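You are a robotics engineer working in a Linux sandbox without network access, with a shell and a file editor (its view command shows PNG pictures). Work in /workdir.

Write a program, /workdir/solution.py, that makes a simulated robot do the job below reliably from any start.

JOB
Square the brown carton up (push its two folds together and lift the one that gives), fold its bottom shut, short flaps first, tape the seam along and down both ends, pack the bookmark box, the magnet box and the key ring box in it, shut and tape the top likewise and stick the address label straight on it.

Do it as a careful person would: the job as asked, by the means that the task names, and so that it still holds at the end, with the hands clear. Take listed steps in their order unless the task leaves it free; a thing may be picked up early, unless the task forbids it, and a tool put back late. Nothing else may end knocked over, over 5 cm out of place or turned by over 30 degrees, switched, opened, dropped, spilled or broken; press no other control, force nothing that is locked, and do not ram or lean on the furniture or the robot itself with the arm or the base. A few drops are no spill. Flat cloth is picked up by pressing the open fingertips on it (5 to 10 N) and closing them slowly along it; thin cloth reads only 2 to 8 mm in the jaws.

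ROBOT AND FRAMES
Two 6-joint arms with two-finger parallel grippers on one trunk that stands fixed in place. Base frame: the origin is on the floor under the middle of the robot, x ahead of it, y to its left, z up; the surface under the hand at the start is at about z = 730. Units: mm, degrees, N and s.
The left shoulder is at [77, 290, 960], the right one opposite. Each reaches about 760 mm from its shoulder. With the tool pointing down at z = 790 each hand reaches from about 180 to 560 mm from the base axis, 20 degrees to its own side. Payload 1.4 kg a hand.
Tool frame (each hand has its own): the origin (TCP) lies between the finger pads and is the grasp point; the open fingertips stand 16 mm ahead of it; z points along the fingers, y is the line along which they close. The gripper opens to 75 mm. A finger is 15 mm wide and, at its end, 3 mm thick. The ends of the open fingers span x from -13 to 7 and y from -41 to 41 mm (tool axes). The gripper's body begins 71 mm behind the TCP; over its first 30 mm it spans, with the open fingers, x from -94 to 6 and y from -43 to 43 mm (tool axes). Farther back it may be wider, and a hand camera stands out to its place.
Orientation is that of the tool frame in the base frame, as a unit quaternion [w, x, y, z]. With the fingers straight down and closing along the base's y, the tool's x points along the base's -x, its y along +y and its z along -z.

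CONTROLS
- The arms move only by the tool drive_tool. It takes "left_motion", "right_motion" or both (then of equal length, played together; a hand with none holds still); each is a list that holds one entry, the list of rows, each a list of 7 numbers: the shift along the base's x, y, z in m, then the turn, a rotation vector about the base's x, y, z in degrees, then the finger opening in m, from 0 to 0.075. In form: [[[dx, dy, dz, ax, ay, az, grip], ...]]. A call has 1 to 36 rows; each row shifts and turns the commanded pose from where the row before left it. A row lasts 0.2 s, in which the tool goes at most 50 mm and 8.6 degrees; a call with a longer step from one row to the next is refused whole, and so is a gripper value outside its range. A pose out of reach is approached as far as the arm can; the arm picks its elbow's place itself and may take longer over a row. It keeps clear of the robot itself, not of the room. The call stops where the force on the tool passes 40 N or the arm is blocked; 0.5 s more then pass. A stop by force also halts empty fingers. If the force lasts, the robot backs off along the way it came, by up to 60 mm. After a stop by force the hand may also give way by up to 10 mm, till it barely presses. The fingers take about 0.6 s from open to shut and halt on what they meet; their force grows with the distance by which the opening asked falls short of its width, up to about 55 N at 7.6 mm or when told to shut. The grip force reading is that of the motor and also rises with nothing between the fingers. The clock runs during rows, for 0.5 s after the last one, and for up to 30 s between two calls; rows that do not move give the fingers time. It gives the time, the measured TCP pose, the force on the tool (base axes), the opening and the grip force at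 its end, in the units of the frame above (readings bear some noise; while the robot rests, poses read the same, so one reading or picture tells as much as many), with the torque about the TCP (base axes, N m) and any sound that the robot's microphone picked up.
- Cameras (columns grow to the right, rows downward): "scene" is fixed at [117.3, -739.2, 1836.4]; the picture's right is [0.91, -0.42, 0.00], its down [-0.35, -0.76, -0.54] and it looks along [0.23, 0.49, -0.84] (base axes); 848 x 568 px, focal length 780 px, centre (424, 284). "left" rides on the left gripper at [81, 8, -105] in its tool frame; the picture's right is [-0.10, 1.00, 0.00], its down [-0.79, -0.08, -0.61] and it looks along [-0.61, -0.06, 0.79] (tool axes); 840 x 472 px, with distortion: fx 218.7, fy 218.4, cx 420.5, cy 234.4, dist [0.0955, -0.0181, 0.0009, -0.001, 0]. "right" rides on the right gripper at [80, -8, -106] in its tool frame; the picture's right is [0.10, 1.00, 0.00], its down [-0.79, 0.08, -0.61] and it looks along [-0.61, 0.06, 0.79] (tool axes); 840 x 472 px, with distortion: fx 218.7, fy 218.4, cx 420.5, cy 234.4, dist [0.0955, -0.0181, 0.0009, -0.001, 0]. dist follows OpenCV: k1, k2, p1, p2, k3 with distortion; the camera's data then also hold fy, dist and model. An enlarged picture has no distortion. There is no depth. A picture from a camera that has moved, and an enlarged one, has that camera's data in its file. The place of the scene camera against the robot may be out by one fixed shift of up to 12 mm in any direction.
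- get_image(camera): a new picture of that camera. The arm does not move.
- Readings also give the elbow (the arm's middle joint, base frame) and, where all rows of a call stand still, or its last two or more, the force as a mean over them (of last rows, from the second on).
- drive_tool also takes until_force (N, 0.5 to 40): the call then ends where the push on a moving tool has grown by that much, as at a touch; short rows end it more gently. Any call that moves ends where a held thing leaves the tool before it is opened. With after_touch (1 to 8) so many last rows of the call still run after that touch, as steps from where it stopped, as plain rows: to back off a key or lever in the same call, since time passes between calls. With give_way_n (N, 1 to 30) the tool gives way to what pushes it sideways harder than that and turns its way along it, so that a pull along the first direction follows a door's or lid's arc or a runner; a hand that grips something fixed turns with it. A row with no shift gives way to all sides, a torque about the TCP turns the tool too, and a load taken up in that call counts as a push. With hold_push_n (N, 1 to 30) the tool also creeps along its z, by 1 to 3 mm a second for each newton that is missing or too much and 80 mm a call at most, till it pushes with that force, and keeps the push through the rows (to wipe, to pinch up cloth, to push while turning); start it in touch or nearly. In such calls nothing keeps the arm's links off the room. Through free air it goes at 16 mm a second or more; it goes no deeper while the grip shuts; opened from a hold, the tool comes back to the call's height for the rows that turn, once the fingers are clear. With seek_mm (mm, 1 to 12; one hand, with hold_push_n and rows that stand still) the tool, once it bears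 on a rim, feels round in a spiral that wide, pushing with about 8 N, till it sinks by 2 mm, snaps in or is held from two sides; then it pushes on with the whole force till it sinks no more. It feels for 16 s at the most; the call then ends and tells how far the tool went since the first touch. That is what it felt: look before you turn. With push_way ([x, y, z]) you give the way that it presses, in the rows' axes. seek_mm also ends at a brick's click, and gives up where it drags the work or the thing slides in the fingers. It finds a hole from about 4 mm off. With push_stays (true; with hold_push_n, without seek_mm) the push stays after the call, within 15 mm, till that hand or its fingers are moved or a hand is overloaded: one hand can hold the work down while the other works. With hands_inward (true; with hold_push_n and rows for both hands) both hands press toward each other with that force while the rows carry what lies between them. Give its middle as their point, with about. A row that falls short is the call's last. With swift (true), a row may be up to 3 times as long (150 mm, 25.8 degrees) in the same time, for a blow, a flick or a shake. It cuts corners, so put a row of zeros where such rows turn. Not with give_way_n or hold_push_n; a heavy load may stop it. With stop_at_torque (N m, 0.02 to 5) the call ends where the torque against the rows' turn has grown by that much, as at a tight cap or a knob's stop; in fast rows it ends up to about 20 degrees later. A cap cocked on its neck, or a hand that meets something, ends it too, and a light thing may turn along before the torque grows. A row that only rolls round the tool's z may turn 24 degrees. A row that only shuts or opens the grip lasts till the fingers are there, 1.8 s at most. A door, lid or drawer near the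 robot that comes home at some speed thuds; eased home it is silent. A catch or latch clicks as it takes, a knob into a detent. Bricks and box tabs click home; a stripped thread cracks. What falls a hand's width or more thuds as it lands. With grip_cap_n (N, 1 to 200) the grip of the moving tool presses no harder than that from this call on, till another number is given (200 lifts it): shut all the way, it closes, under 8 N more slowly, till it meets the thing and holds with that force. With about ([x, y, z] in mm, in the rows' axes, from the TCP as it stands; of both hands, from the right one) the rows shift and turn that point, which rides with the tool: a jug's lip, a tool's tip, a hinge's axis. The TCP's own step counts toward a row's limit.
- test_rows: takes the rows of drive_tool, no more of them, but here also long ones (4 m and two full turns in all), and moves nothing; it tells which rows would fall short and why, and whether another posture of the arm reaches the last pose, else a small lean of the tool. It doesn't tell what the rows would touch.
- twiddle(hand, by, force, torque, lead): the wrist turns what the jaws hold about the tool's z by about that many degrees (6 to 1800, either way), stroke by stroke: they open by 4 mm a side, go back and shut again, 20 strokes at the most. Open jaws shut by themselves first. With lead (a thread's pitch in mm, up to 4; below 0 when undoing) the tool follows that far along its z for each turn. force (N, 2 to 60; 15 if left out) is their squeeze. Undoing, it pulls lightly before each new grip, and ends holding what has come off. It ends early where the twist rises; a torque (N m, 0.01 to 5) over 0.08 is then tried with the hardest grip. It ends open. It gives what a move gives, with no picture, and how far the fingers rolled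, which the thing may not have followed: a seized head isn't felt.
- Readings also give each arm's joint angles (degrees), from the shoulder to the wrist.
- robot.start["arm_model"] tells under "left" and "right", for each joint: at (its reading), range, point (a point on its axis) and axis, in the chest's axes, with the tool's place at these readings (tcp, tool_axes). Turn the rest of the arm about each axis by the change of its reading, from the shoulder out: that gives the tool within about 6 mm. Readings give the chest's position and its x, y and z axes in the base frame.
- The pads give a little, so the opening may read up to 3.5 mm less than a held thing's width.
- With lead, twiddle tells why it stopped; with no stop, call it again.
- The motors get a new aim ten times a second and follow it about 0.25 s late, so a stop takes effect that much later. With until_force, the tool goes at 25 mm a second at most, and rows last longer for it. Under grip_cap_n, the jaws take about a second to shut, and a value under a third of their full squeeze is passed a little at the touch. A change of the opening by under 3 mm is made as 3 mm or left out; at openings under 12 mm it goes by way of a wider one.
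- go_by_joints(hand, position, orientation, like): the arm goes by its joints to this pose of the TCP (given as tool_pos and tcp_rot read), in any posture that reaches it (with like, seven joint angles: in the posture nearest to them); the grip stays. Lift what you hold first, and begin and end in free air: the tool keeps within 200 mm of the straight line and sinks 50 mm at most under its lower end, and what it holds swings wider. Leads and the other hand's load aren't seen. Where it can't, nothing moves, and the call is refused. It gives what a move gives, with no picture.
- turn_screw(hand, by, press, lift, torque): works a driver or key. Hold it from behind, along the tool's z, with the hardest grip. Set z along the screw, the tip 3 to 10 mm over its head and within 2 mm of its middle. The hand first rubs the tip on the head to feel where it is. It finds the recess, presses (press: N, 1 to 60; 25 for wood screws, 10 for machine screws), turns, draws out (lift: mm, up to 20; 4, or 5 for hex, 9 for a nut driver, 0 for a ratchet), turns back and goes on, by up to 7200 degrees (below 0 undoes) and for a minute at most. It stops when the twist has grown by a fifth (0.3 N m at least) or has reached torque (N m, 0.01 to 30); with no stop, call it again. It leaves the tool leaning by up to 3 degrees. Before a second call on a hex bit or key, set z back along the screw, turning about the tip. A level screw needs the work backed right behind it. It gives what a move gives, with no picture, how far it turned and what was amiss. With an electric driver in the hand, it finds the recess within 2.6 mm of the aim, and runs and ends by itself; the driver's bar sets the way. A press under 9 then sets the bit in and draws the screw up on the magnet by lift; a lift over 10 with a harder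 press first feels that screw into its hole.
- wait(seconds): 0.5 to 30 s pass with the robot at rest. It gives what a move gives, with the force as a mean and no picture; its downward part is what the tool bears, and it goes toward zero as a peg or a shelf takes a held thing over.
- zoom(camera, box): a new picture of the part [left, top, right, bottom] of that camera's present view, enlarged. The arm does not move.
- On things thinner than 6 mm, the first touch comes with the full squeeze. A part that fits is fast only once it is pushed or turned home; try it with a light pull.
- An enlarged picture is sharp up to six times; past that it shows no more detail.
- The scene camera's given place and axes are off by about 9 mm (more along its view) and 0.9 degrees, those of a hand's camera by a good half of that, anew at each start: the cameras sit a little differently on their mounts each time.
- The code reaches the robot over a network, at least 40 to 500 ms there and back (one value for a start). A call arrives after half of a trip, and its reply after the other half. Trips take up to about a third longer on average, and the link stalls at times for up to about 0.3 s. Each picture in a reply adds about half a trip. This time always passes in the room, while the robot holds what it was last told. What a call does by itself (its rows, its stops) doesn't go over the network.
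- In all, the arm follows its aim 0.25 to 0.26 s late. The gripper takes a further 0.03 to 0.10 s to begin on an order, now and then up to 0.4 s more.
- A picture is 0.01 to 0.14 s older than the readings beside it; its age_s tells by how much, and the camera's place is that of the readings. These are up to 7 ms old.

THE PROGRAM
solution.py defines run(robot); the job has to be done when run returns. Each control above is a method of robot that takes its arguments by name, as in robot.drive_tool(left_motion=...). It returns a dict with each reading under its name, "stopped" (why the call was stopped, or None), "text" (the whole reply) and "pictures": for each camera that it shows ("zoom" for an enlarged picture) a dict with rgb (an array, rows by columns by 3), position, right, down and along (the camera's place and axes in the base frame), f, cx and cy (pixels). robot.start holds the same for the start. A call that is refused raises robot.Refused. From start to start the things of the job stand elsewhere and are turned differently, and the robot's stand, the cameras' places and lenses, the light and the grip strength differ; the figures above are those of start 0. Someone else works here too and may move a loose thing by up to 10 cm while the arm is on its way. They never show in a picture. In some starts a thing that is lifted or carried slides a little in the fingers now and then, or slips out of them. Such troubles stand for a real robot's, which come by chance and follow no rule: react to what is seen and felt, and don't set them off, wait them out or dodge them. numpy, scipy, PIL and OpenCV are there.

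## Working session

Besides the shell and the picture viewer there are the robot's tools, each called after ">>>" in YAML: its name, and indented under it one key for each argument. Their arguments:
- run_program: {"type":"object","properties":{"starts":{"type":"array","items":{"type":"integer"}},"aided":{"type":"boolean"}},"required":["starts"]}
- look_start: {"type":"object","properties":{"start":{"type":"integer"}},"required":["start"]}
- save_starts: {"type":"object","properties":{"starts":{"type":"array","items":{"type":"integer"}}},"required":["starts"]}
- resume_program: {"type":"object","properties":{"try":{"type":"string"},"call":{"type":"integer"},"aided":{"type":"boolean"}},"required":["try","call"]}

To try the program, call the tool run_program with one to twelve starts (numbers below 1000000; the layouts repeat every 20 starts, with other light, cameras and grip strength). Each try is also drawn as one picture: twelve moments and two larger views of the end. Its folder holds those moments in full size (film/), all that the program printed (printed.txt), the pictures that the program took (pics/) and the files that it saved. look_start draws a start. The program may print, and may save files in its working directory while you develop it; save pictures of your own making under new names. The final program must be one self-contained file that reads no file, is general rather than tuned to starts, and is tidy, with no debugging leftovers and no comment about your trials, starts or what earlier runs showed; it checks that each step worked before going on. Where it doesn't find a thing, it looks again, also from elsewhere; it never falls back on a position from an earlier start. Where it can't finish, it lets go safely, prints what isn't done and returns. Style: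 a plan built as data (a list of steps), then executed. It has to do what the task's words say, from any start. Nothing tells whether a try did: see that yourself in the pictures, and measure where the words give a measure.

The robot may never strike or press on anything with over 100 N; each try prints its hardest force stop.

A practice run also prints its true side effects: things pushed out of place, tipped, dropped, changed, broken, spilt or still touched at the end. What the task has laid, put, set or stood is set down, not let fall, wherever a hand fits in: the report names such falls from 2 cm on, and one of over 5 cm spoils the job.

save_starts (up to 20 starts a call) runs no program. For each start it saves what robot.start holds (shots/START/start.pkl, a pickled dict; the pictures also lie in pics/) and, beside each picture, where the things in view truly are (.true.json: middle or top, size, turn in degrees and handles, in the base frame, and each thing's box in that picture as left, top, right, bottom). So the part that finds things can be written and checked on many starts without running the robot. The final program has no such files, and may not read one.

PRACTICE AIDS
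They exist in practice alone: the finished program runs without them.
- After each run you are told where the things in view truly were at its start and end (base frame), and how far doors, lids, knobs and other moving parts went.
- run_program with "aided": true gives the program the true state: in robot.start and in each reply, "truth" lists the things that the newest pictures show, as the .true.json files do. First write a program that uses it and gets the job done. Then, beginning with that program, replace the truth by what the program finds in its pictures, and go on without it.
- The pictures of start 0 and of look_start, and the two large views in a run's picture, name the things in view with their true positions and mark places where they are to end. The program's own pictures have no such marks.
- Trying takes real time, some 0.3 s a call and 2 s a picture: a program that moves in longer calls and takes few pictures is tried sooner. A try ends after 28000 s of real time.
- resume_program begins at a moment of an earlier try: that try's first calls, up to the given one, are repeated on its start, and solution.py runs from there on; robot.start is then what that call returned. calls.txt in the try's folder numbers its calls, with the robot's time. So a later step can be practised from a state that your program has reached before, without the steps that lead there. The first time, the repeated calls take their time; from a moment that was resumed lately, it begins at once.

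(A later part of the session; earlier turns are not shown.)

View /workdir/runs/103_start86/film.png

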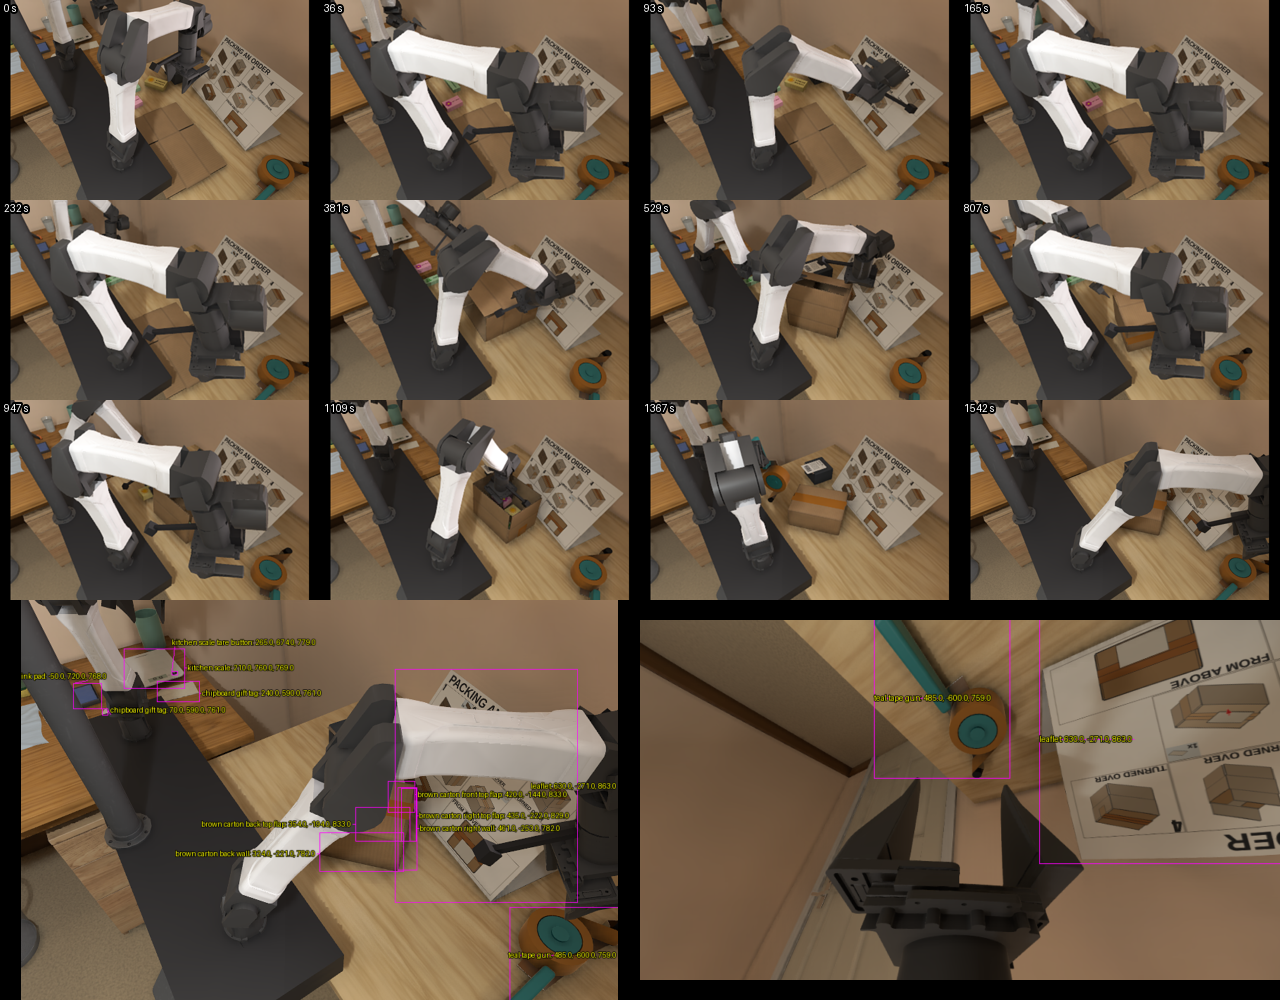

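>>> run_program:
  starts: [120,122,127,130,131,132,133,134]
  aided: true

```text
start 120: the program ran to its end; ended at 1471 s after 727 calls; force stops 0; side effects: none; picture: runs/104_start120/film.png
truly, at the start (base frame, mm): brown carton middle [374.0, -142.0, 732.0], turned -74.0 degrees; bookmark box middle [524.0, 173.0, 742.0], turned 14.0 degrees; brown carton inside top [332.0, -154.0, 813.0], turned -74.0 degrees; magnet box middle [499.0, 50.0, 746.0], turned -18.0 degrees; key ring box middle [341.0, 78.0, 744.0], turned -61.0 degrees; address label middle [680.0, 113.0, 805.0], turned -113.0 degrees; brown carton front bottom flap middle [287.0, -167.0, 732.0], turned to 0.0 degrees (shut 90.0, open 0.0); brown carton left bottom flap middle [282.0, -136.0, 738.0], turned to 0.0 degrees (shut 90.0, open 0.0); brown carton left wall middle [366.0, -113.0, 738.0], turned to 2.0 degrees (shut 90.0, open 0.0); brown carton back bottom flap middle [330.0, -320.0, 741.0], turned to 0.0 degrees (shut 90.0, open 0.0); brown carton back wall middle [418.0, -295.0, 741.0], turned to 178.0 degrees (shut 90.0, open 0.0); brown carton right bottom flap middle [342.0, -348.0, 735.0], turned to -0.0 degrees (shut 90.0, open 0.0); brown carton right wall middle [427.0, -324.0, 735.0], turned to 2.0 degrees (shut 90.0, open 0.0); brown carton left top flap middle [450.0, -89.0, 738.0], turned to 0.0 degrees (shut 90.0, open 0.0); brown carton front top flap middle [462.0, -116.0, 732.0], turned to 0.0 degrees (shut 90.0, open 0.0); brown carton back top flap middle [506.0, -270.0, 741.0], turned to 0.0 degrees (shut 90.0, open 0.0)
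truly, at the end (base frame, mm): brown carton middle [476.0, -30.0, 782.0], turned -39.0 degrees; address label middle [456.0, -78.0, 835.0], turned -129.0 degrees; teal tape gun middle [532.0, -548.0, 759.0], turned 21.0 degrees; brown carton right top flap middle [482.0, -141.0, 829.0], turned to 90.0 degrees (shut 90.0, open 0.0); brown carton right wall middle [514.0, -165.0, 782.0], turned to 87.6 degrees (shut 90.0, open 0.0); brown carton back wall middle [378.0, -161.0, 782.0], turned to 92.4 degrees (shut 90.0, open 0.0); brown carton back top flap middle [404.0, -130.0, 833.0], turned to 90.2 degrees (shut 90.0, open 0.0); leaflet middle [732.0, -204.0, 863.0], turned -89.0 degrees
truly, parts that move: brown carton front bottom flap turns from 90 (shut) to 0 (open) degrees: 0 at the start, -2.2 to 90.3 on the way, 90 at the end; brown carton left bottom flap turns from 90 (shut) to 0 (open) degrees: 0 at the start, -0.3 to 133.8 on the way, 89.7 at the end; brown carton left wall turns from 90 (shut) to 0 (open) degrees: 2 at the start, 2 to 131.6 on the way, 87.6 at the end; brown carton back bottom flap turns from 90 (shut) to 0 (open) degrees: 0 at the start, -8.4 to 90.3 on the way, 90 at the end; brown carton back wall turns from 90 (shut) to 0 (open) degrees: 178 at the start, 48.4 to 178 on the way, 92.4 at the end; brown carton right bottom flap turns from 90 (shut) to 0 (open) degrees: -0 at the start, -0.2 to 137.8 on the way, 89.7 at the end; brown carton right wall turns from 90 (shut) to 0 (open) degrees: 2 at the start, 2 to 131.6 on the way, 87.6 at the end; brown carton left top flap turns from 90 (shut) to 0 (open) degrees: 0 at the start, -1.1 to 136 on the way, 90 at the end

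start 122: the program ran to its end; ended at 1502 s after 825 calls; force stops 1, the hardest at 70 N; side effects: none; picture: runs/104_start122/film.png
truly, at the start (base frame, mm): bookmark box middle [405.0, 201.0, 742.0], turned -27.0 degrees; brown carton inside top [427.0, -119.0, 813.0], turned -101.0 degrees; magnet box middle [498.0, 89.0, 746.0], turned 7.0 degrees; key ring box middle [310.0, 8.0, 744.0], turned -177.0 degrees; address label middle [671.0, 44.0, 805.0], turned -61.0 degrees; brown carton front bottom flap middle [381.0, -110.0, 732.0], turned to 0.0 degrees (shut 90.0, open 0.0); brown carton left bottom flap middle [391.0, -81.0, 738.0], turned to 0.0 degrees (shut 90.0, open 0.0); brown carton back bottom flap middle [351.0, -267.0, 741.0], turned to 0.0 degrees (shut 90.0, open 0.0); brown carton left wall middle [476.0, -98.0, 738.0], turned to 2.0 degrees (shut 90.0, open 0.0); brown carton back wall middle [441.0, -284.0, 741.0], turned to 178.0 degrees (shut 90.0, open 0.0); brown carton right bottom flap middle [350.0, -298.0, 735.0], turned to -0.0 degrees (shut 90.0, open 0.0); brown carton right wall middle [436.0, -314.0, 735.0], turned to 2.0 degrees (shut 90.0, open 0.0); brown carton left top flap middle [562.0, -114.0, 738.0], turned to 0.0 degrees (shut 90.0, open 0.0); brown carton front top flap middle [561.0, -144.0, 732.0], turned to 0.0 degrees (shut 90.0, open 0.0); brown carton back top flap middle [531.0, -301.0, 741.0], turned to 0.0 degrees (shut 90.0, open 0.0); brown carton right top flap middle [521.0, -330.0, 735.0], turned to -0.0 degrees (shut 90.0, open 0.0)
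truly, at the end (base frame, mm): brown carton middle [485.0, -88.0, 782.0], turned -41.0 degrees; address label middle [509.0, -127.0, 833.0], turned 129.0 degrees; chipboard gift tag middle [170.0, 590.0, 761.0], turned 6.0 degrees; chipboard gift tag middle [340.0, 590.0, 761.0], turned -7.0 degrees; kitchen scale tare button middle [365.0, 674.0, 779.0], slid to -0.0 (shut 0.0, open 2.0); ink pad middle [50.0, 720.0, 768.0], turned 90.0 degrees; kitchen scale middle [310.0, 760.0, 769.0], turned 0.0 degrees; teal tape gun middle [460.0, -600.0, 759.0], turned 42.0 degrees; brown carton back wall middle [381.0, -215.0, 782.0], turned to 91.9 degrees (shut 90.0, open 0.0); brown carton back top flap middle [408.0, -184.0, 833.0], turned to 90.2 degrees (shut 90.0, open 0.0)
truly, parts that move: brown carton front bottom flap turns from 90 (shut) to 0 (open) degrees: 0 at the start, -0.1 to 90.3 on the way, 90 at the end; brown carton left bottom flap turns from 90 (shut) to 0 (open) degrees: 0 at the start, 0 to 133.9 on the way, 89.7 at the end; brown carton back bottom flap turns from 90 (shut) to 0 (open) degrees: 0 at the start, -10.4 to 90.3 on the way, 90 at the end; brown carton left wall turns from 90 (shut) to 0 (open) degrees: 2 at the start, 2 to 130.4 on the way, 88.1 at the end; brown carton back wall turns from 90 (shut) to 0 (open) degrees: 178 at the start, 49.6 to 178 on the way, 91.9 at the end; brown carton right bottom flap turns from 90 (shut) to 0 (open) degrees: -0 at the start, -0 to 137.6 on the way, 89.7 at the end; brown carton right wall turns from 90 (shut) to 0 (open) degrees: 2 at the start, 2 to 130.4 on the way, 88.1 at the end; brown carton left top flap turns from 90 (shut) to 0 (open) degrees: 0 at the start, -1.2 to 134.2 on the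 way, 90 at the end

start 127: the program ran to its end; ended at 1308 s after 752 calls; force stops 0; side effects: none; picture: runs/104_start127/film.png
truly, at the start (base frame, mm): brown carton middle [443.0, -89.0, 732.0], turned -87.0 degrees; bookmark box middle [459.0, 279.0, 742.0], turned 51.0 degrees; brown carton inside top [399.0, -92.0, 813.0], turned -87.0 degrees; magnet box middle [523.0, 127.0, 746.0], turned 24.0 degrees; key ring box middle [373.0, 126.0, 744.0], turned -145.0 degrees; address label middle [694.0, 114.0, 805.0], turned -94.0 degrees; brown carton left bottom flap middle [354.0, -64.0, 738.0], turned to 0.0 degrees (shut 90.0, open 0.0); brown carton front bottom flap middle [352.0, -94.0, 732.0], turned to 0.0 degrees (shut 90.0, open 0.0); brown carton left wall middle [441.0, -59.0, 738.0], turned to 2.0 degrees (shut 90.0, open 0.0); brown carton back bottom flap middle [361.0, -254.0, 741.0], turned to 0.0 degrees (shut 90.0, open 0.0); brown carton right bottom flap middle [367.0, -284.0, 735.0], turned to -0.0 degrees (shut 90.0, open 0.0); brown carton back wall middle [453.0, -249.0, 741.0], turned to 178.0 degrees (shut 90.0, open 0.0); brown carton left top flap middle [529.0, -54.0, 738.0], turned to 0.0 degrees (shut 90.0, open 0.0); brown carton right wall middle [454.0, -279.0, 735.0], turned to 2.0 degrees (shut 90.0, open 0.0); brown carton front top flap middle [534.0, -84.0, 732.0], turned to 0.0 degrees (shut 90.0, open 0.0); brown carton back top flap middle [544.0, -243.0, 741.0], turned to 0.0 degrees (shut 90.0, open 0.0)
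truly, at the end (base frame, mm): brown carton middle [486.0, -31.0, 782.0], turned -43.0 degrees; address label middle [463.0, -70.0, 835.0], turned -132.0 degrees; teal tape gun middle [445.0, -502.0, 759.0], turned 3.0 degrees; chipboard gift tag middle [340.0, 690.0, 761.0], turned -7.0 degrees; brown carton back wall middle [379.0, -155.0, 782.0], turned to 92.4 degrees (shut 90.0, open 0.0); brown carton right top flap middle [483.0, -143.0, 829.0], turned to 90.0 degrees (shut 90.0, open 0.0); brown carton back top flap middle [406.0, -125.0, 833.0], turned to 90.2 degrees (shut 90.0, open 0.0); brown carton right wall middle [514.0, -170.0, 782.0], turned to 87.6 degrees (shut 90.0, open 0.0); brown carton front top flap middle [458.0, -61.0, 833.0], turned to 90.3 degrees (shut 90.0, open 0.0); brown carton left top flap middle [381.0, -43.0, 829.0], turned to 90.0 degrees (shut 90.0, open 0.0)
truly, parts that move: brown carton left bottom flap turns from 90 (shut) to 0 (open) degrees: 0 at the start, -0.1 to 135.7 on the way, 89.7 at the end; brown carton front bottom flap turns from 90 (shut) to 0 (open) degrees: 0 at the start, -0.6 to 90.3 on the way, 90 at the end; brown carton left wall turns from 90 (shut) to 0 (open) degrees: 2 at the start, 2 to 130.7 on the way, 87.6 at the end; brown carton back bottom flap turns from 90 (shut) to 0 (open) degrees: 0 at the start, -8.5 to 90.3 on the way, 90 at the end; brown carton right bottom flap turns from 90 (shut) to 0 (open) degrees: -0 at the start, -0.2 to 137.6 on the way, 89.7 at the end; brown carton back wall turns from 90 (shut) to 0 (open) degrees: 178 at the start, 49.3 to 178 on the way, 92.4 at the end; brown carton left top flap turns from 90 (shut) to 0 (open) degrees: 0 at the start, -0.5 to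 133.4 on the way, 90 at the end; brown carton right wall turns from 90 (shut) to 0 (open) degrees: 2 at the start, 2 to 130.7 on the way, 87.6 at the end

start 130: the program ran to its end; ended at 1551 s after 787 calls; force stops 0; side effects: none; picture: runs/104_start130/film.png
truly, at the start (base frame, mm): brown carton middle [400.0, -120.0, 732.0], turned -90.0 degrees; bookmark box middle [436.0, 136.0, 742.0], turned 145.0 degrees; brown carton inside top [355.0, -120.0, 813.0], turned -90.0 degrees; magnet box middle [589.0, -16.0, 746.0], turned -102.0 degrees; key ring box middle [295.0, 158.0, 744.0], turned -82.0 degrees; address label middle [575.0, 120.0, 805.0], turned -90.0 degrees; brown carton left bottom flap middle [313.0, -90.0, 738.0], turned to 0.0 degrees (shut 90.0, open 0.0); brown carton front bottom flap middle [309.0, -120.0, 732.0], turned to 0.0 degrees (shut 90.0, open 0.0); brown carton left wall middle [400.0, -90.0, 738.0], turned to 2.0 degrees (shut 90.0, open 0.0); brown carton back bottom flap middle [309.0, -280.0, 741.0], turned to 0.0 degrees (shut 90.0, open 0.0); brown carton left top flap middle [487.0, -90.0, 738.0], turned to 0.0 degrees (shut 90.0, open 0.0); brown carton back wall middle [400.0, -280.0, 741.0], turned to 178.0 degrees (shut 90.0, open 0.0); brown carton front top flap middle [491.0, -120.0, 732.0], turned to 0.0 degrees (shut 90.0, open 0.0); brown carton right bottom flap middle [313.0, -310.0, 735.0], turned to -0.0 degrees (shut 90.0, open 0.0); brown carton right wall middle [400.0, -310.0, 735.0], turned to 2.0 degrees (shut 90.0, open 0.0); label feeder middle [601.0, 120.0, 767.0], turned -90.0 degrees
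truly, at the end (base frame, mm): brown carton middle [475.0, -40.0, 782.0], turned -43.0 degrees; address label middle [449.0, -77.0, 835.0], turned -134.0 degrees; teal tape gun middle [441.0, -529.0, 759.0], turned 10.0 degrees; chipboard gift tag middle [120.0, 640.0, 761.0], turned 6.0 degrees; brown carton right top flap middle [472.0, -151.0, 829.0], turned to 90.0 degrees (shut 90.0, open 0.0); brown carton back wall middle [366.0, -162.0, 782.0], turned to 91.8 degrees (shut 90.0, open 0.0); brown carton back top flap middle [394.0, -133.0, 833.0], turned to 90.2 degrees (shut 90.0, open 0.0); brown carton right wall middle [502.0, -178.0, 782.0], turned to 88.2 degrees (shut 90.0, open 0.0); brown carton front top flap middle [447.0, -70.0, 833.0], turned to 90.3 degrees (shut 90.0, open 0.0)
truly, parts that move: brown carton left bottom flap turns from 90 (shut) to 0 (open) degrees: 0 at the start, -0.3 to 133.3 on the way, 89.7 at the end; brown carton front bottom flap turns from 90 (shut) to 0 (open) degrees: 0 at the start, -0.3 to 90.3 on the way, 90 at the end; brown carton left wall turns from 90 (shut) to 0 (open) degrees: 2 at the start, 2 to 130.9 on the way, 88.2 at the end; brown carton back bottom flap turns from 90 (shut) to 0 (open) degrees: 0 at the start, -6.9 to 90.3 on the way, 90 at the end; brown carton left top flap turns from 90 (shut) to 0 (open) degrees: 0 at the start, -1.5 to 122.2 on the way, 90 at the end; brown carton back wall turns from 90 (shut) to 0 (open) degrees: 178 at the start, 49.1 to 178 on the way, 91.8 at the end; brown carton front top flap turns from 90 (shut) to 0 (open) degrees: 0 at the start, -1.7 to 90.3 on the way, 90.3 at the end; brown carton right bottom flap turns from 90 (shut) to 0 (open) degrees: -0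 at the start, -0.3 to 140.6 on the way, 89.7 at the end

start 131: the program ran to its end; ended at 1566 s after 766 calls; force stops 0; side effects: none; picture: runs/104_start131/film.png
truly, at the start (base frame, mm): brown carton middle [500.0, -170.0, 732.0], turned -90.0 degrees; bookmark box middle [482.0, 166.0, 742.0], turned 4.0 degrees; brown carton inside top [455.0, -170.0, 813.0], turned -90.0 degrees; magnet box middle [557.0, 7.0, 746.0], turned -1.0 degrees; key ring box middle [346.0, 85.0, 744.0], turned 92.0 degrees; address label middle [675.0, 70.0, 805.0], turned -90.0 degrees; brown carton left bottom flap middle [413.0, -140.0, 738.0], turned to 0.0 degrees (shut 90.0, open 0.0); brown carton front bottom flap middle [409.0, -170.0, 732.0], turned to 0.0 degrees (shut 90.0, open 0.0); brown carton back bottom flap middle [409.0, -330.0, 741.0], turned to 0.0 degrees (shut 90.0, open 0.0); brown carton left wall middle [500.0, -140.0, 738.0], turned to 2.0 degrees (shut 90.0, open 0.0); brown carton right bottom flap middle [413.0, -360.0, 735.0], turned to -0.0 degrees (shut 90.0, open 0.0); brown carton back wall middle [500.0, -330.0, 741.0], turned to 178.0 degrees (shut 90.0, open 0.0); chipboard gift tag middle [220.0, 590.0, 761.0], turned 6.0 degrees; brown carton right wall middle [500.0, -360.0, 735.0], turned to 2.0 degrees (shut 90.0, open 0.0); chipboard gift tag middle [390.0, 590.0, 761.0], turned -7.0 degrees; brown carton left top flap middle [587.0, -140.0, 738.0], turned to 0.0 degrees (shut 90.0, open 0.0)
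truly, at the end (base frame, mm): brown carton middle [479.0, -21.0, 782.0], turned -38.0 degrees; address label middle [456.0, -69.0, 835.0], turned -128.0 degrees; teal tape gun middle [537.0, -585.0, 759.0], turned 11.0 degrees; chipboard gift tag middle [220.0, 590.0, 761.0], turned 6.0 degrees; chipboard gift tag middle [390.0, 590.0, 761.0], turned -7.0 degrees; ink pad middle [100.0, 720.0, 768.0], turned 90.0 degrees; kitchen scale middle [360.0, 760.0, 769.0], turned 0.0 degrees; brown carton right wall middle [521.0, -156.0, 782.0], turned to 87.6 degrees (shut 90.0, open 0.0); brown carton right top flap middle [488.0, -133.0, 829.0], turned to 90.0 degrees (shut 90.0, open 0.0); brown carton back wall middle [385.0, -155.0, 782.0], turned to 92.4 degrees (shut 90.0, open 0.0)
truly, parts that move: brown carton left bottom flap turns from 90 (shut) to 0 (open) degrees: 0 at the start, -0.2 to 136.4 on the way, 89.7 at the end; brown carton front bottom flap turns from 90 (shut) to 0 (open) degrees: 0 at the start, -1.4 to 90.3 on the way, 90 at the end; brown carton back bottom flap turns from 90 (shut) to 0 (open) degrees: 0 at the start, -6.2 to 90.3 on the way, 90 at the end; brown carton left wall turns from 90 (shut) to 0 (open) degrees: 2 at the start, 2 to 130.8 on the way, 87.6 at the end; brown carton right bottom flap turns from 90 (shut) to 0 (open) degrees: -0 at the start, -0 to 136.6 on the way, 89.7 at the end; brown carton back wall turns from 90 (shut) to 0 (open) degrees: 178 at the start, 49.2 to 178 on the way, 92.4 at the end; brown carton right wall turns from 90 (shut) to 0 (open) degrees: 2 at the start, 2 to 130.8 on the way, 87.6 at the end; brown carton left top flap turns from 90 (shut) to 0 (open) degrees: 0 at the start, -0.9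 to 134.3 on the way, 90 at the end

start 132: the program ran to its end; ended at 1343 s after 762 calls; force stops 0; side effects: none; picture: runs/104_start132/film.png
truly, at the start (base frame, mm): brown carton middle [460.0, -220.0, 732.0], turned -90.0 degrees; bookmark box middle [357.0, 6.0, 742.0], turned -96.0 degrees; brown carton inside top [415.0, -220.0, 813.0], turned -90.0 degrees; magnet box middle [558.0, -1.0, 746.0], turned 129.0 degrees; key ring box middle [564.0, 141.0, 744.0], turned -3.0 degrees; address label middle [708.0, 17.0, 805.0], turned -120.0 degrees; chipboard gift tag middle [390.0, 540.0, 761.0], turned -7.0 degrees; brown carton left bottom flap middle [372.0, -190.0, 738.0], turned to 0.0 degrees (shut 90.0, open 0.0); brown carton front bottom flap middle [368.0, -220.0, 732.0], turned to 0.0 degrees (shut 90.0, open 0.0); kitchen scale tare button middle [415.0, 624.0, 779.0], slid to -0.0 (shut 0.0, open 2.0); chipboard gift tag middle [220.0, 540.0, 761.0], turned 6.0 degrees; brown carton back bottom flap middle [368.0, -380.0, 741.0], turned to 0.0 degrees (shut 90.0, open 0.0); brown carton left wall middle [460.0, -190.0, 738.0], turned to 2.0 degrees (shut 90.0, open 0.0); brown carton right bottom flap middle [372.0, -410.0, 735.0], turned to -0.0 degrees (shut 90.0, open 0.0); brown carton back wall middle [459.0, -380.0, 741.0], turned to 178.0 degrees (shut 90.0, open 0.0); kitchen scale middle [360.0, 710.0, 769.0], turned 0.0 degrees
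truly, at the end (base frame, mm): brown carton middle [471.0, -33.0, 782.0], turned -42.0 degrees; address label middle [450.0, -75.0, 835.0], turned -132.0 degrees; teal tape gun middle [511.0, -623.0, 759.0], turned 3.0 degrees; chipboard gift tag middle [220.0, 540.0, 761.0], turned 6.0 degrees; ink pad middle [100.0, 670.0, 768.0], turned 90.0 degrees; kitchen scale middle [360.0, 710.0, 769.0], turned 0.0 degrees; brown carton right wall middle [502.0, -171.0, 782.0], turned to 87.7 degrees (shut 90.0, open 0.0); brown carton right top flap middle [470.0, -144.0, 829.0], turned to 90.0 degrees (shut 90.0, open 0.0)
truly, parts that move: brown carton left bottom flap turns from 90 (shut) to 0 (open) degrees: 0 at the start, 0 to 132.8 on the way, 89.7 at the end; brown carton front bottom flap turns from 90 (shut) to 0 (open) degrees: 0 at the start, -0.2 to 90.3 on the way, 90 at the end; kitchen scale tare button slides from 0 (shut) to 2 (open) mm: -0 at the start, -0 to -0 on the way, -0 at the end; brown carton back bottom flap turns from 90 (shut) to 0 (open) degrees: 0 at the start, -9.8 to 90.3 on the way, 90 at the end; brown carton left wall turns from 90 (shut) to 0 (open) degrees: 2 at the start, 2 to 130.7 on the way, 87.7 at the end; brown carton right bottom flap turns from 90 (shut) to 0 (open) degrees: -0 at the start, -0.5 to 138.6 on the way, 89.7 at the end; brown carton back wall turns from 90 (shut) to 0 (open) degrees: 178 at the start, 49.3 to 178 on the way, 92.3 at the end; brown carton right wall turns from 90 (shut) to 0 (open) degrees: 2 at the start, 2 to 130.7 on the way, 87.7 at the end

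start 133: the program ran to its end; ended at 1434 s after 724 calls; force stops 0; side effects: none; picture: runs/104_start133/film.png
truly, at the start (base frame, mm): brown carton middle [468.0, -160.0, 732.0], turned -92.0 degrees; bookmark box middle [372.0, 143.0, 742.0], turned 117.0 degrees; brown carton inside top [423.0, -159.0, 813.0], turned -92.0 degrees; magnet box middle [497.0, 58.0, 746.0], turned -57.0 degrees; key ring box middle [341.0, -5.0, 744.0], turned -145.0 degrees; address label middle [607.0, 124.0, 805.0], turned -86.0 degrees; brown carton front bottom flap middle [377.0, -157.0, 732.0], turned to 0.0 degrees (shut 90.0, open 0.0); brown carton left bottom flap middle [382.0, -127.0, 738.0], turned to 0.0 degrees (shut 90.0, open 0.0); brown carton back bottom flap middle [371.0, -317.0, 741.0], turned to 0.0 degrees (shut 90.0, open 0.0); chipboard gift tag middle [340.0, 590.0, 761.0], turned -7.0 degrees; brown carton right bottom flap middle [374.0, -347.0, 735.0], turned to -0.0 degrees (shut 90.0, open 0.0); chipboard gift tag middle [170.0, 590.0, 761.0], turned 6.0 degrees; brown carton left wall middle [469.0, -130.0, 738.0], turned to 2.0 degrees (shut 90.0, open 0.0); brown carton back wall middle [463.0, -320.0, 741.0], turned to 178.0 degrees (shut 90.0, open 0.0); brown carton right wall middle [461.0, -350.0, 735.0], turned to 2.0 degrees (shut 90.0, open 0.0); kitchen scale tare button middle [365.0, 674.0, 779.0], slid to -0.0 (shut 0.0, open 2.0)
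truly, at the end (base frame, mm): brown carton middle [474.0, -41.0, 782.0], turned -40.0 degrees; address label middle [452.0, -78.0, 835.0], turned -131.0 degrees; teal tape gun middle [516.0, -587.0, 759.0], turned 4.0 degrees; chipboard gift tag middle [340.0, 590.0, 761.0], turned -7.0 degrees; brown carton right top flap middle [478.0, -153.0, 829.0], turned to 90.0 degrees (shut 90.0, open 0.0); brown carton right wall middle [510.0, -178.0, 782.0], turned to 87.6 degrees (shut 90.0, open 0.0); brown carton back wall middle [374.0, -171.0, 782.0], turned to 92.4 degrees (shut 90.0, open 0.0); brown carton back top flap middle [400.0, -140.0, 833.0], turned to 90.2 degrees (shut 90.0, open 0.0)
truly, parts that move: brown carton front bottom flap turns from 90 (shut) to 0 (open) degrees: 0 at the start, 0 to 90.3 on the way, 90 at the end; brown carton left bottom flap turns from 90 (shut) to 0 (open) degrees: 0 at the start, 0 to 137.8 on the way, 89.7 at the end; brown carton back bottom flap turns from 90 (shut) to 0 (open) degrees: 0 at the start, -7 to 90.3 on the way, 90 at the end; brown carton right bottom flap turns from 90 (shut) to 0 (open) degrees: -0 at the start, -0.5 to 138.6 on the way, 89.7 at the end; brown carton left wall turns from 90 (shut) to 0 (open) degrees: 2 at the start, 2 to 131.5 on the way, 87.6 at the end; brown carton back wall turns from 90 (shut) to 0 (open) degrees: 178 at the start, 48.5 to 178 on the way, 92.4 at the end; brown carton right wall turns from 90 (shut) to 0 (open) degrees: 2 at the start, 2 to 131.5 on the way, 87.6 at the end; kitchen scale tare button slides from 0 (shut) to 2 (open) mm: -0 at the start, -0 to -0 on the way, -0 at the end

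start 134: the program ran to its end; ended at 1698 s after 795 calls; force stops 0; side effects: none; picture: runs/104_start134/film.png
truly, at the start (base frame, mm): brown carton middle [450.0, -220.0, 732.0], turned -90.0 degrees; bookmark box middle [366.0, 138.0, 742.0], turned 136.0 degrees; brown carton inside top [405.0, -220.0, 813.0], turned -90.0 degrees; magnet box middle [519.0, -5.0, 746.0], turned -35.0 degrees; key ring box middle [350.0, -25.0, 744.0], turned -6.0 degrees; address label middle [625.0, 20.0, 805.0], turned -90.0 degrees; chipboard gift tag middle [340.0, 540.0, 761.0], turned -7.0 degrees; brown carton left bottom flap middle [363.0, -190.0, 738.0], turned to 0.0 degrees (shut 90.0, open 0.0); brown carton front bottom flap middle [359.0, -220.0, 732.0], turned to 0.0 degrees (shut 90.0, open 0.0); kitchen scale tare button middle [365.0, 624.0, 779.0], slid to -0.0 (shut 0.0, open 2.0); brown carton left wall middle [450.0, -190.0, 738.0], turned to 2.0 degrees (shut 90.0, open 0.0); brown carton back bottom flap middle [359.0, -380.0, 741.0], turned to 0.0 degrees (shut 90.0, open 0.0); brown carton back wall middle [450.0, -380.0, 741.0], turned to 178.0 degrees (shut 90.0, open 0.0); brown carton left top flap middle [537.0, -190.0, 738.0], turned to 0.0 degrees (shut 90.0, open 0.0); brown carton front top flap middle [541.0, -220.0, 732.0], turned to 0.0 degrees (shut 90.0, open 0.0); kitchen scale middle [310.0, 710.0, 769.0], turned 0.0 degrees
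truly, at the end (base frame, mm): brown carton middle [497.0, -62.0, 782.0], turned -40.0 degrees; address label middle [473.0, -100.0, 835.0], turned -131.0 degrees; teal tape gun middle [494.0, -638.0, 759.0], turned 8.0 degrees; chipboard gift tag middle [340.0, 540.0, 761.0], turned -7.0 degrees; brown carton right top flap middle [499.0, -174.0, 829.0], turned to 90.0 degrees (shut 90.0, open 0.0)
truly, parts that move: brown carton left bottom flap turns from 90 (shut) to 0 (open) degrees: 0 at the start, -0.2 to 138.1 on the way, 89.7 at the end; brown carton front bottom flap turns from 90 (shut) to 0 (open) degrees: 0 at the start, -0.9 to 90.3 on the way, 90 at the end; kitchen scale tare button slides from 0 (shut) to 2 (open) mm: -0 at the start, -0 to -0 on the way, -0 at the end; brown carton left wall turns from 90 (shut) to 0 (open) degrees: 2 at the start, 2 to 130.9 on the way, 87.7 at the end; brown carton back bottom flap turns from 90 (shut) to 0 (open) degrees: 0 at the start, -4.8 to 90.3 on the way, 90 at the end; brown carton back wall turns from 90 (shut) to 0 (open) degrees: 178 at the start, 49.1 to 178 on the way, 92.3 at the end; brown carton left top flap turns from 90 (shut) to 0 (open) degrees: 0 at the start, -0.4 to 133.4 on the way, 90 at the end; brown carton front top flap turns from 90 (shut) to 0 (open) degrees: 0 at the start, -2.2 to 90.3 on the way, 90.3 at the end
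```

```bash
cd /workdir/dev && ./S 104
```

```text
104_start120: last step 24 done cpu 96 rej 0
104_start122: last step 23 FAILED cpu 115 rej 22
    Trying to stick the label on: stopped in row 1 (left hand): the force on the tool passed its limit at 70 N (the readings are from after the stop).
    Trying to stick the label on: the label feeder can't be found.
    Trying to check the label: the label is askew.
    Trying to check the label: the label is askew.
    Trying to check the label: the label is askew.
    Trying to check the label: the label is askew.
    Trying to check the label: the label is askew.
104_start127: last step 24 done cpu 96 rej 1
    Trying to pack the magnet box: the magnet box is not between the fingers.
104_start130: last step 24 done cpu 102 rej 4
    Trying to fold the bottom's long flaps: right hand out of reach, approached as far as the arm can: row 7 (row 7: joint 4 at its end (1 is at the shoulder).
104_start131: last step 24 done cpu 106 rej 4
    About to fold the bottom's long flaps: the carton has moved.
104_start132: last step 24 done cpu 97 rej 0
104_start133: last step 24 done cpu 95 rej 0
104_start134: last step 24 done cpu 109 rej 10
    About to pack the magnet box: the magnet box has moved.
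    About to pack the magnet box: the carton has moved.
```

```bash
cd /workdir/dev && W=200 ./T 104_start122 21 | head -70; cat ../fin/m_label.py
```

```text
== 21 stick the label on
  see label p118 m1.00/384 [674,39,805] y29 err[3,-5,0] -0.4 
  see carton p119 m0.88/1328 [437,-131,783] y50 err[3,-5,1]~1 sh91 fl[90,90,90,90] 
  see carton p121 m0.75/1760 [438,-126,783] y51 err[4,-1,1]~0 sh91 fl[90,90,90,90] 
#680 drag/m L[375,-75,863] F[3,-2,1] g0 R[501,-175,867] F[1,1,0] g0 
#682 drag/f L[377,-77,835] F[-1,3,0] g0  >>  11: the force on the tool changed by as much as was asked
#683 drag/f R[500,-176,835] F[-2,-1,1] g0  >>  11: the force on the tool changed by as much as was asked
#684 drag/m L[374,-88,833] F[-2,5,7] g0 d[-2,-11,-6] R[499,-189,832] F[1,6,10] g0 d[-9,-19,-8] c[434,-134,782] w88 t:90,90,90,90
#685 drag/m L[375,-101,832] F[-1,6,9] g0 d[-2,-12,-5] R[498,-204,833] F[1,6,10] g0 d[-9,-19,-7] c[433,-148,782] w88 t:90,90,90,90
#686 drag/m L[375,-104,833] F[0,4,10] g0 d[-2,-11,-5] R[497,-209,833] F[0,4,7] g0 d[-9,-17,-7] c[433,-152,782] w88 t:90,90,90,90
#687 drag/m L[378,-106,886] F[-2,2,0] g0 R[497,-205,883] F[0,0,0] g0 
  see carton p123 m0.82/1648 [434,-155,783] y49 err[1,-3,1]~0 sh91 fl[90,90,90,90] 
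  see label p124 m1.00/288 [669,37,805] y28 err[-2,-7,0] -0.5 
#693 take_label/m L[591,19,804] F[-2,0,0] g26 
#694 take_label/m L[632,9,804] F[-4,0,1] g26 
#697 take_label/g L[638,5,817] F[0,0,1] g0  >>  1: the force on the tool passed its limit at 70 N (the readings are from after the 
PRINT Trying to stick the label on:  1: the force on the tool passed its limit at 70 N (the readings are from after the stop).
#698 free_hands:3466 
#699 back_off/m L[595,21,882] F[1,1,-1] g25 
  see carton p125 m0.89/1344 [437,-157,783] y49 err[4,-5,1]~1 sh92 fl[90,90,90,90] 
  see label p126 m0.35/384 [688,28,805] y29 err[110,-104,-140] -37.6 REJECTED
  see label p126 m0.41/384 [806,81,805] y-13 err[228,-51,-140] 9.6 REJECTED
  see label p127 m0.32/768 [677,22,805] y29 err[1,-170,-148] -34.5 REJECTED
  see label p127 m0.35/768 [670,-121,805] y78 err[-6,-313,-148] 13.6 REJECTED
  see label p128 m0.32/792 [672,19,805] y30 err[163,146,-27] -9.5 REJECTED
  see label p128 m0.37/1152 [663,-146,805] y72 err[154,-19,-27] 32.9 REJECTED
  see label p129 m0.32/792 [672,19,805] y30 err[163,146,-28] -9.5 REJECTED
  see label p129 m0.36/768 [660,52,805] y84 err[151,179,-28] -44.7 REJECTED
  see label p130 m0.49/1044 [702,36,805] y30 err[193,163,-28] -9.3 REJECTED
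  see label p130 m0.48/336 [222,61,805] y90 err[-287,188,-28] -39.0 REJECTED
  see label p131 m0.35/1416 [680,23,805] y30 err[171,150,-28] -9.4 REJECTED
  see label p131 m0.48/336 [222,61,805] y90 err[-287,188,-28] -39.0 REJECTED
  see label p132 m0.36/1764 [680,23,805] y30 err[171,150,-28] -9.5 REJECTED
  see label p132 m0.48/384 [221,62,805] y90 err[-288,189,-28] -39.0 REJECTED
PRINT Trying to stick the label on: the label feeder can't be found.
#723 free_hands:3466 
#724 back_off/m L[339,-2,985] F[-1,2,-1] g75 
  see carton p133 m0.85/1344 [435,-155,783] y49 err[2,-3,1]~1 sh92 fl[90,90,90,90] 
  see label p134 m0.33/384 [679,21,805] y30 err[170,148,-28] -9.3 REJECTED
  see label p134 m0.55/384 [660,-143,805] y94 err[151,-16,-28] -35.3 REJECTED
  see label p135 m0.41/576 [682,25,805] y30 err[173,152,-28] -9.4 REJECTED
  see label p135 m0.56/768 [662,-148,805] y93 err[153,-21,-28] -35.5 REJECTED
  see label p136 m0.41/576 [682,25,805] y30 err[173,152,-28] -9.4 REJECTED
  see label p136 m0.31/384 [640,45,805] y30 err[131,172,-28] -8.8 REJECTED
  see label p137 m0.36/960 [678,22,805] y30 err[169,149,-28] -9.2 REJECTED
  see label p137 m0.31/768 [640,45,805] y30 err[131,172,-28] -9.3 REJECTED
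  see label p138 m0.65/1080 [684,70,805] y29 err[175,197,-28] -9.9 
  see carton p139 m0.87/1312 [435,-155,783] y49 err[2,-3,1]~1 sh92 fl[90,90,90,90] 
  see label p140 m0.82/372 [679,72,805] y29 err[170,199,-28] -10.3 
#752 take_label/m L[602,66,804] F[-1,1,1] g27 
#755 take_label/m L[643,58,803] F[-8,0,2] g27 d[5,3,4] 
#758 take_label/g L[654,67,811] F[1,-1,-1] g0  >>  1: the held thing left the tool
#759 take_label/g L[653,67,812] F[1,-1,-2] g0 
#760 take_label/m L[545,5,884] F[2,-1,0] g0 
#761 lay_label/t L[451,-111,936] F[1,-1,0] g0 
#762 lay_label/t R[511,-175,905] F[0,0,-1] g75 
  see carton p141 m0.79/848 [436,-157,783] y49 err[3,-5,1]~1 sh92 fl[90,90,90,90] 
#766 lay_label/m L[449,-112,900] F[0,0,1] g0 
#767 lay_label/m L[443,-107,872] F[1,0,1] g0 
#768 lay_label/m L[438,-103,843] F[1,0,1] g0 
#769 lay_label/g R[511,-174,905] F[-2,0,0] g0 
#770 lay_label/m R[489,-155,860] F[2,0,1] g0 
#772 lay_label/m R[485,-157,834] F[-2,0,9] g0 d[-2,-2,-7] 
#773 lay_label/m R[466,-143,834] F[-1,-2,13] g0 d[-2,0,-6] 
#774 lay_label/g L[438,-102,842] F[0,0,0] g14 
#775 lay_label/m L[406,-73,844] F[1,-1,-1] g14 
#776 lay_label/m L[355,-28,886] F[2,0,-1] g14 R[472,-138,884] F[-1,0,-2] g0 
== 21 done call 776 cpu 16


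# ---------------------------------------------------------------- the label

LABEL_PINCH = vec(-3, 0, 16)  # in the tool frame
LABEL_FREE = 94  # of its length stands out of the fingers
LABEL_DROOP = 12  # by so many degrees it hangs down from them
LABEL_ACROSS = 38  # from the seam to the label's middle
Hold = namedtuple("Hold", "skew side dip slope aside", defaults=(0,))
Hold.__doc__ = """How the label is held: the fingers' heading against it, the side of the camera, how far the fingers dip
at the feeder and over the carton, and how far the label's middle line passes beside them."""


def label_pinch(feeder, hold, depth):
    """The left fingers above and below the label's free end, so deep over it."""
    rotation = sideways(feeder.yaw + hold.skew, hold.dip, hold.side)
    point = feeder.at(20 - LABEL_HALF[0], 0, 0) + (depth - 20) * rz(feeder.yaw + hold.skew)[:, 0]
    return tip_at(point, rotation, 26.0, LABEL_PINCH)


def peeling(feeder, hold):
    aim = label_pinch(feeder, hold, 20).gripping(0.0)
    return [aim.moved(feeder.rotation @ (-back, 0, up)) for back, up in ((20, 5), (60, 15), (100, 35), (125, 70))]


def label_lay(carton, hold, along, up):
    rotation = sideways(carton.yaw - 90 + hold.skew, hold.slope, hold.side)
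    return tip_at(carton.at(LABEL_ACROSS - hold.aside, along, 52.7 + up), rotation, 0.0, LABEL_PINCH)


def laying(carton, hold):
    """The way down for the label: once its far end touches the carton, the fingers swing round that end."""
    swing = [cos_sin(share * (hold.slope + 5)) for share in (1, 1, 0.7)]
    spots = [(LABEL_FREE * c - LABEL_HALF[0], LABEL_FREE * s + up) for (c, s), up in zip(swing, (45, 15, 0))]
    return [label_lay(carton, hold, *spot) for spot in (*spots, (LABEL_FREE - LABEL_HALF[0], 8))]


def leaving(carton, hold):
    return [label_lay(carton, hold, *spot).gripping(14.0) for spot in ((82, 8), (150, 50))]


def dab(carton, tool, along, up=0, across=0):
    return tip_at(carton.at(LABEL_ACROSS + across, along, 52.7 + up), tool)


def dabbing_tool(job, hold, floor=-math.inf):
    def moments(tool):
        return [{RIGHT: dab(job.carton, tool, -70, 70)}, {RIGHT: dab(job.carton, tool, 42, 0, 20)},
                {RIGHT: dab(job.carton, tool, -15), LEFT: laying(job.carton, hold)[-1]}]
    return best_tool(job, (job.carton.yaw + 30, 25, -30), moments, floor)


def label_hold(job, floor=-math.inf):
    """The way of holding the label that suits both the feeder and the carton, and the margin."""
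    feeder, carton = job.things[FEEDER], job.carton

    def score(hold, low):
        taking = [label_pinch(feeder, hold, -35), label_pinch(feeder, hold, 20), *peeling(feeder, hold)]
        least = job.rig.ease([{LEFT: aim} for aim in taking], [FEEDER], max(low, floor))
        if least > max(low, floor):
            moments = [{LEFT: aim, "at": carton} for aim in laying(carton, hold)[::3] + leaving(carton, hold)]
            least = min(least, 4 + job.rig.ease(moments, [CARTON]))
        return least

    holds = (Hold(*values, dip, slope) for dip, slope in ((15, 20), (22, 20), (22, 27), (30, 27))
             for values in nearest_first(both_ways(12, 3), (1, -1)))
    return best(holds, score, 12)


def make_way(job):
    """Slides the shut carton to where the label can be fetched and stuck on, unless it stands there."""
    job.find(FEEDER, LEFT)
    job.find(CARTON, RIGHT)

    def score(place, floor):
        if job.space(place, CARTON) < min(15, job.space(job.carton, CARTON)) or not slide_way(job, place):
            return -5
        with job.supposing(CARTON, place):
            hold, least = label_hold(job, floor)
            return min(least, dabbing_tool(job, hold, floor)[1]) if least > floor else least

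    for _ in range(3):
        if score(job.carton, 5) > 5:
            return
        moves = nearest_first(both_ways(25, 3), range(0, -200, -25), both_ways(12, 3))
        drag(job, choose((job.carton.placed(job.carton.centre + (x, y, 0), job.carton.yaw + yaw) for x, y, yaw in moves),
                         score, "fetch the label", enough=10))


def take_label(job):
    rig = job.rig
    make_way(job)
    job.park(RIGHT)
    hold = job.hold = label_hold(job)[0]
    job.approach(FEEDER, {LEFT: label_pinch(job.things[FEEDER], hold, -35).up(25)})
    feeder = job.things[FEEDER]
    rig.move({LEFT: label_pinch(feeder, hold, -25)})
    rig.settle(LEFT)
    rig.move({LEFT: label_pinch(feeder, hold, 20)}, speed=10)
    rig.settle(LEFT)
    rig.grip([LEFT], 0.0)
    job.things[LABEL] = Label(feeder.centre, feeder.rotation)
    job.take(LEFT, LABEL, label_pinch(feeder, hold._replace(dip=-LABEL_DROOP), 20), 0)
    rig.move(*({LEFT: aim} for aim in peeling(feeder, hold)), speed=8)


def sight_label(job):
    """Makes sure that the label is in the fingers, and gives the hold, amended where it is plainly another than meant."""
    arm, hold = job.rig[LEFT], job.hold
    spans = {"x": 14, "y": 14, "yaw": 24, "pitch": 12}
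    fit = locate(arm.cargo.carried(arm.here()), [View(job.rig, RIGHT)], [], spans, ["z", "roll"])
    if fit.match < 0.45:
        job.leave(LEFT, None)
        raise Trouble("the label is not seen in the fingers")
    label = fit.thing.seen_from(arm.here())
    skew, aside = -hold.side * heading(label.rotation[::-2, 0]), (label.centre - LABEL_PINCH) @ label.rotation[:, 1]
    amiss = fit.match > GOOD_MATCH and (abs(skew - hold.skew) > 7 or abs(aside) > 12)
    return hold._replace(skew=skew, aside=aside) if amiss else hold


def lay_label(job):
    """Lays the label on the carton with the left hand, tacks it with the right, and lets go."""
    rig = job.rig
    tool = dabbing_tool(job, job.hold)[0]
    rig.travel({LEFT: laying(job.carton, job.hold)[0], RIGHT: dab(job.carton, tool, -70, 70).gripping(75.0)})
    job.approach(CARTON, {RIGHT: rig[RIGHT].aim})
    carton, hold = job.carton, sight_label(job)
    for aim in laying(carton, hold)[1:]:
        rig.move({LEFT: aim}, speed=6)
        rig.settle(LEFT)
    rig.grip([RIGHT], 0.0)
    rig.move({RIGHT: dab(carton, tool, -40, 25)})
    rig.settle(RIGHT)
    for along in (-40, -15):
        rig.move({RIGHT: dab(carton, tool, along, 12)}, {RIGHT: dab(carton, tool, along).pushing(-6 * UP)}, speed=4)
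    job.leave(LEFT, None)
    job.labelled = True
    rig.grip([LEFT], 14.0)
    drawn, gone = leaving(carton, hold)
    rig.move({LEFT: drawn}, speed=5, loose=True)
    rig.move({LEFT: gone, RIGHT: dab(carton, tool, -15, 50)})


def stick_label(job):
    if not job.labelled:
        if LEFT not in job.loads:
            take_label(job)
        lay_label(job)


def press_label(job):
    """Presses the label down all over."""
    rig = job.rig
    job.park(LEFT)
    tool = dabbing_tool(job, job.hold)[0]
    job.approach(CARTON, {RIGHT: dab(job.carton, tool, -70, 70)})
    finger = partial(dab, job.carton, tool)
    for along, across in ((15, 0), (42, -20), (42, 20), (-42, 20), (-42, -20)):
        over = {RIGHT: finger(along, 14, across)}
        rig.move(over, speed=15)
        rig.move({RIGHT: finger(along, 0, across).pushing(-6 * UP)}, over, speed=5)
    rig.move({RIGHT: finger(-40, 80)})


def check_label(job):
    carton = job.carton
    job.park(LEFT)
    views = [job.view_from(RIGHT, carton.at(-90, -90, 260), carton.at(LABEL_ACROSS, 0, 53))]
    job.accept(CARTON, locate(carton, views, ROBOT_BODY, NEARBY))
    label = Label(job.carton.at(LABEL_ACROSS, 0, 53), job.carton.rotation @ rz(-90))
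    fit = locate(label, views, ROBOT_BODY, {"x": 28, "y": 28, "yaw": 24})
    if fit.match < GOOD_MATCH:
        raise Trouble("the label is not seen on the carton")
    if abs(wrap(fit.thing.yaw - label.yaw)) > 8:
        raise Trouble("the label is askew")
```

```bash
cd /workdir/dev && grep -n "^#69[0-9] " -A0 ../runs/104_start122/log.txt | cut -c1-330; python3 - <<'E'
from off import *
import builtins
job=obj('104_start122','state22'); builtins.print(job.hold)
for r in sorted(os.listdir('/workdir/runs')):
    if r[:3] in ('097','098','100','102','103','104') and glob.glob(f'/workdir/runs/{r}/state22*'):
        job=obj(r,'state22'); L=open(f'/workdir/runs/{r}/log.txt').read().split('== 21')[1].splitlines()
        k=[i for i,l in enumerate(L) if 'take_label' in l and 'grip' in l]
        see=[l for l in L[:k[0]] if 'see label' in l][-1] if k else ''
        builtins.print(r[4:],tuple(job.hold)[:4],see.split('/')[-1][4:],L[k[0]].split('grip')[-1][:60] if k else L[-12][:200])
E
python3 sf.py 104_start122:124 104_start122:126
```

```text
690:#690 park:1657/t R[203,-503,1024] F[0,-1,0] g75 
691:#691 approach:1773/t L[587,20,831] F[-1,1,1] g26 
--
693:#693 take_label:3338/m L[591,19,804] F[-2,0,0] g26 
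694:#694 take_label:3340/m L[632,9,804] F[-4,0,1] g26 
695:#695 take_label:3341/s L[633,10,802] F[-2,0,2] g26 
696:#696 take_label:3341/s L[634,11,802] F[-2,-3,0] g26 
697:#697 take_label:3342/g L[638,5,817] F[0,0,1] g0  >> stopped in row 1 (left hand): the force on the tool passed its limit at 70 N (the readings are from after the 
--
699:#698 free_hands:3466 
700:#699 back_off:3458/m L[595,21,882] F[1,1,-1] g25 
Hold(skew=-36, side=1, dip=30, slope=27, aside=0)
start20 (-24, 1, 22, 27)  #705 lay_label:3074/m L[434,-50,873] F[0,0,1] g0 
start22 (-36, -1, 30, 27)  #690 lay_label:3075/s L[432,-101,900] F[0,1,0] g0 
start25 (12, 1, 30, 27)  #716 lay_label:3074/m L[412,-115,901] F[0,0,0] g0 
start27 (-36, 1, 22, 27)  #733 lay_label:3075/s L[442,-54,872] F[0,0,1] g0 
start30 (-36, -1, 22, 27)  #701 lay_label:3075/s L[425,-45,871] F[0,1,0] g0 
start39 (-24, 1, 30, 27)  #677 lay_label:3074/m L[435,-47,872] F[0,0,0] g0 
start23 (-24, -1, 22, 27)  #877 lay_label:3125/s L[417,-93,871] F[1,0,0] g0 
start24 (-36, -1, 30, 27)  #778 lay_label:3125/s L[409,-92,871] F[1,0,0] g0 
start26 (-36, -1, 22, 27)  #754 lay_label:3124/m L[402,-90,845] F[0,1,2] g0 
start28 (24, -1, 22, 27)  #765 lay_label:3124/m L[423,-67,848] F[-1,1,3] g0 
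start29 (0, -1, 22, 27)  #792 lay_label:3125/s L[397,-101,870] F[-1,-1,1] g0 
start32 (24, -1, 30, 27)  #691 lay_label:3124/m L[432,-80,848] F[0,1,1] g0 
start34 (-36, -1, 30, 27)  #727 lay_label:3124/m L[421,-49,845] F[0,0,1] g0 c[428,-105,782] w88 b:90,90,90,90 t:90,90,90,90
start41 (0, -1, 30, 27)  #831 lay_label:3201/m L[361,-162,845] F[0,-1,1] g0 
start47 (-36, 1, 22, 27)  #747 lay_label:3202/s L[434,-61,872] F[-1,1,1] g0 
start49 (-36, -1, 30, 27)  #757 lay_label:3201/m L[391,-100,846] F[0,1,2] g0 
start53 (-24, 1, 22, 27)  #874 lay_label:3202/s L[420,-46,871] F[0,0,1] g0 
start56 (-36, -1, 30, 27)  #803 lay_label:3202/s L[410,-111,871] F[0,0,1] g0 
start57 (-36, 1, 30, 27)  #835 lay_label:3201/m L[337,-195,872] F[0,-1,0] g0 
start58 (-36, 1, 30, 27)  #866 lay_label:3202/s L[416,-219,871] F[-1,0,0] g0 
start80 (-24, 1, 22, 27)  #830 lay_label:3244/m L[432,-67,873] F[1,1,0] g0 
start82 (-36, -1, 30, 27)  #767 lay_label:3244/m L[420,-98,847] F[-1,0,1] g0 
start83 (-36, 1, 22, 27)  #755 lay_label:3245/s L[423,-121,873] F[-1,1,0] g0 
start88 (12, -1, 22, 27)  #865 lay_label:3244/m L[419,-69,847] F[0,0,2] g0 
start95 (-36, -1, 30, 27)  #766 lay_label:3244/m L[420,-55,847] F[-1,2,3] g0 c[426,-102,782] w89 b:90,90,90,90 t:90,90,90,90
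start103 (-24, -1, 22, 27)  #767 lay_label:3351/s L[411,-99,870] F[-1,1,1] g0 
start109 (-36, -1, 30, 27)  #723 lay_label:3351/s L[401,-115,870] F[0,0,0] g0 
start118 (-36, -1, 22, 27)  #753 lay_label:3351/s L[412,-217,901] F[0,1,1] g0 
start84 (-36, -1, 22, 27)  #760 lay_label:3351/s L[400,-98,870] F[-1,1,1] g0 
start85 (12, 1, 30, 27)  #822 lay_label:3351/s L[409,-139,870] F[0,0,1] g0 
start86 (-12, 1, 22, 27)  #847 lay_label:3350/m L[399,-120,871] F[0,0,1] g0 
start88 (24, -1, 22, 27)  #762 lay_label:3351/s L[419,-70,872] F[0,1,0] g0 
start120 (0, 1, 22, 27)  #681 lay_label:3371/s L[436,-49,900] F[-1,1,0] g0 
start122 (-36, 1, 30, 27)    see carton p141 m0.79/848 [436,-157,783] y49 err[3,-5,1]~1 sh92 fl[90,90,90,90] 
start127 (-36, -1, 22, 27)  #708 lay_label:3370/m L[426,-48,872] F[0,0,1] g0 
start130 (-36, 1, 22, 27)  #738 lay_label:3371/s L[430,-55,871] F[-1,0,1] g0 
start131 (-36, 1, 22, 27)  #718 lay_label:3370/m L[437,-46,872] F[0,0,1] g0 c[432,-89,782] w88 b:90,90,90,90 t:90,90,90,90
start132 (0, -1, 22, 27)  #716 lay_label:3371/s L[416,-52,870] F[0,1,-1] g0 
start133 (-36, 1, 22, 27)  #679 lay_label:3371/s L[431,-62,872] F[-2,0,-1] g0 
start134 (-36, -1, 30, 27)  #743 lay_label:3370/m L[438,-73,845] F[0,2,2] g0 c[447,-126,782] w88 b:90,90,90,90 t:90,90,90,90
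```

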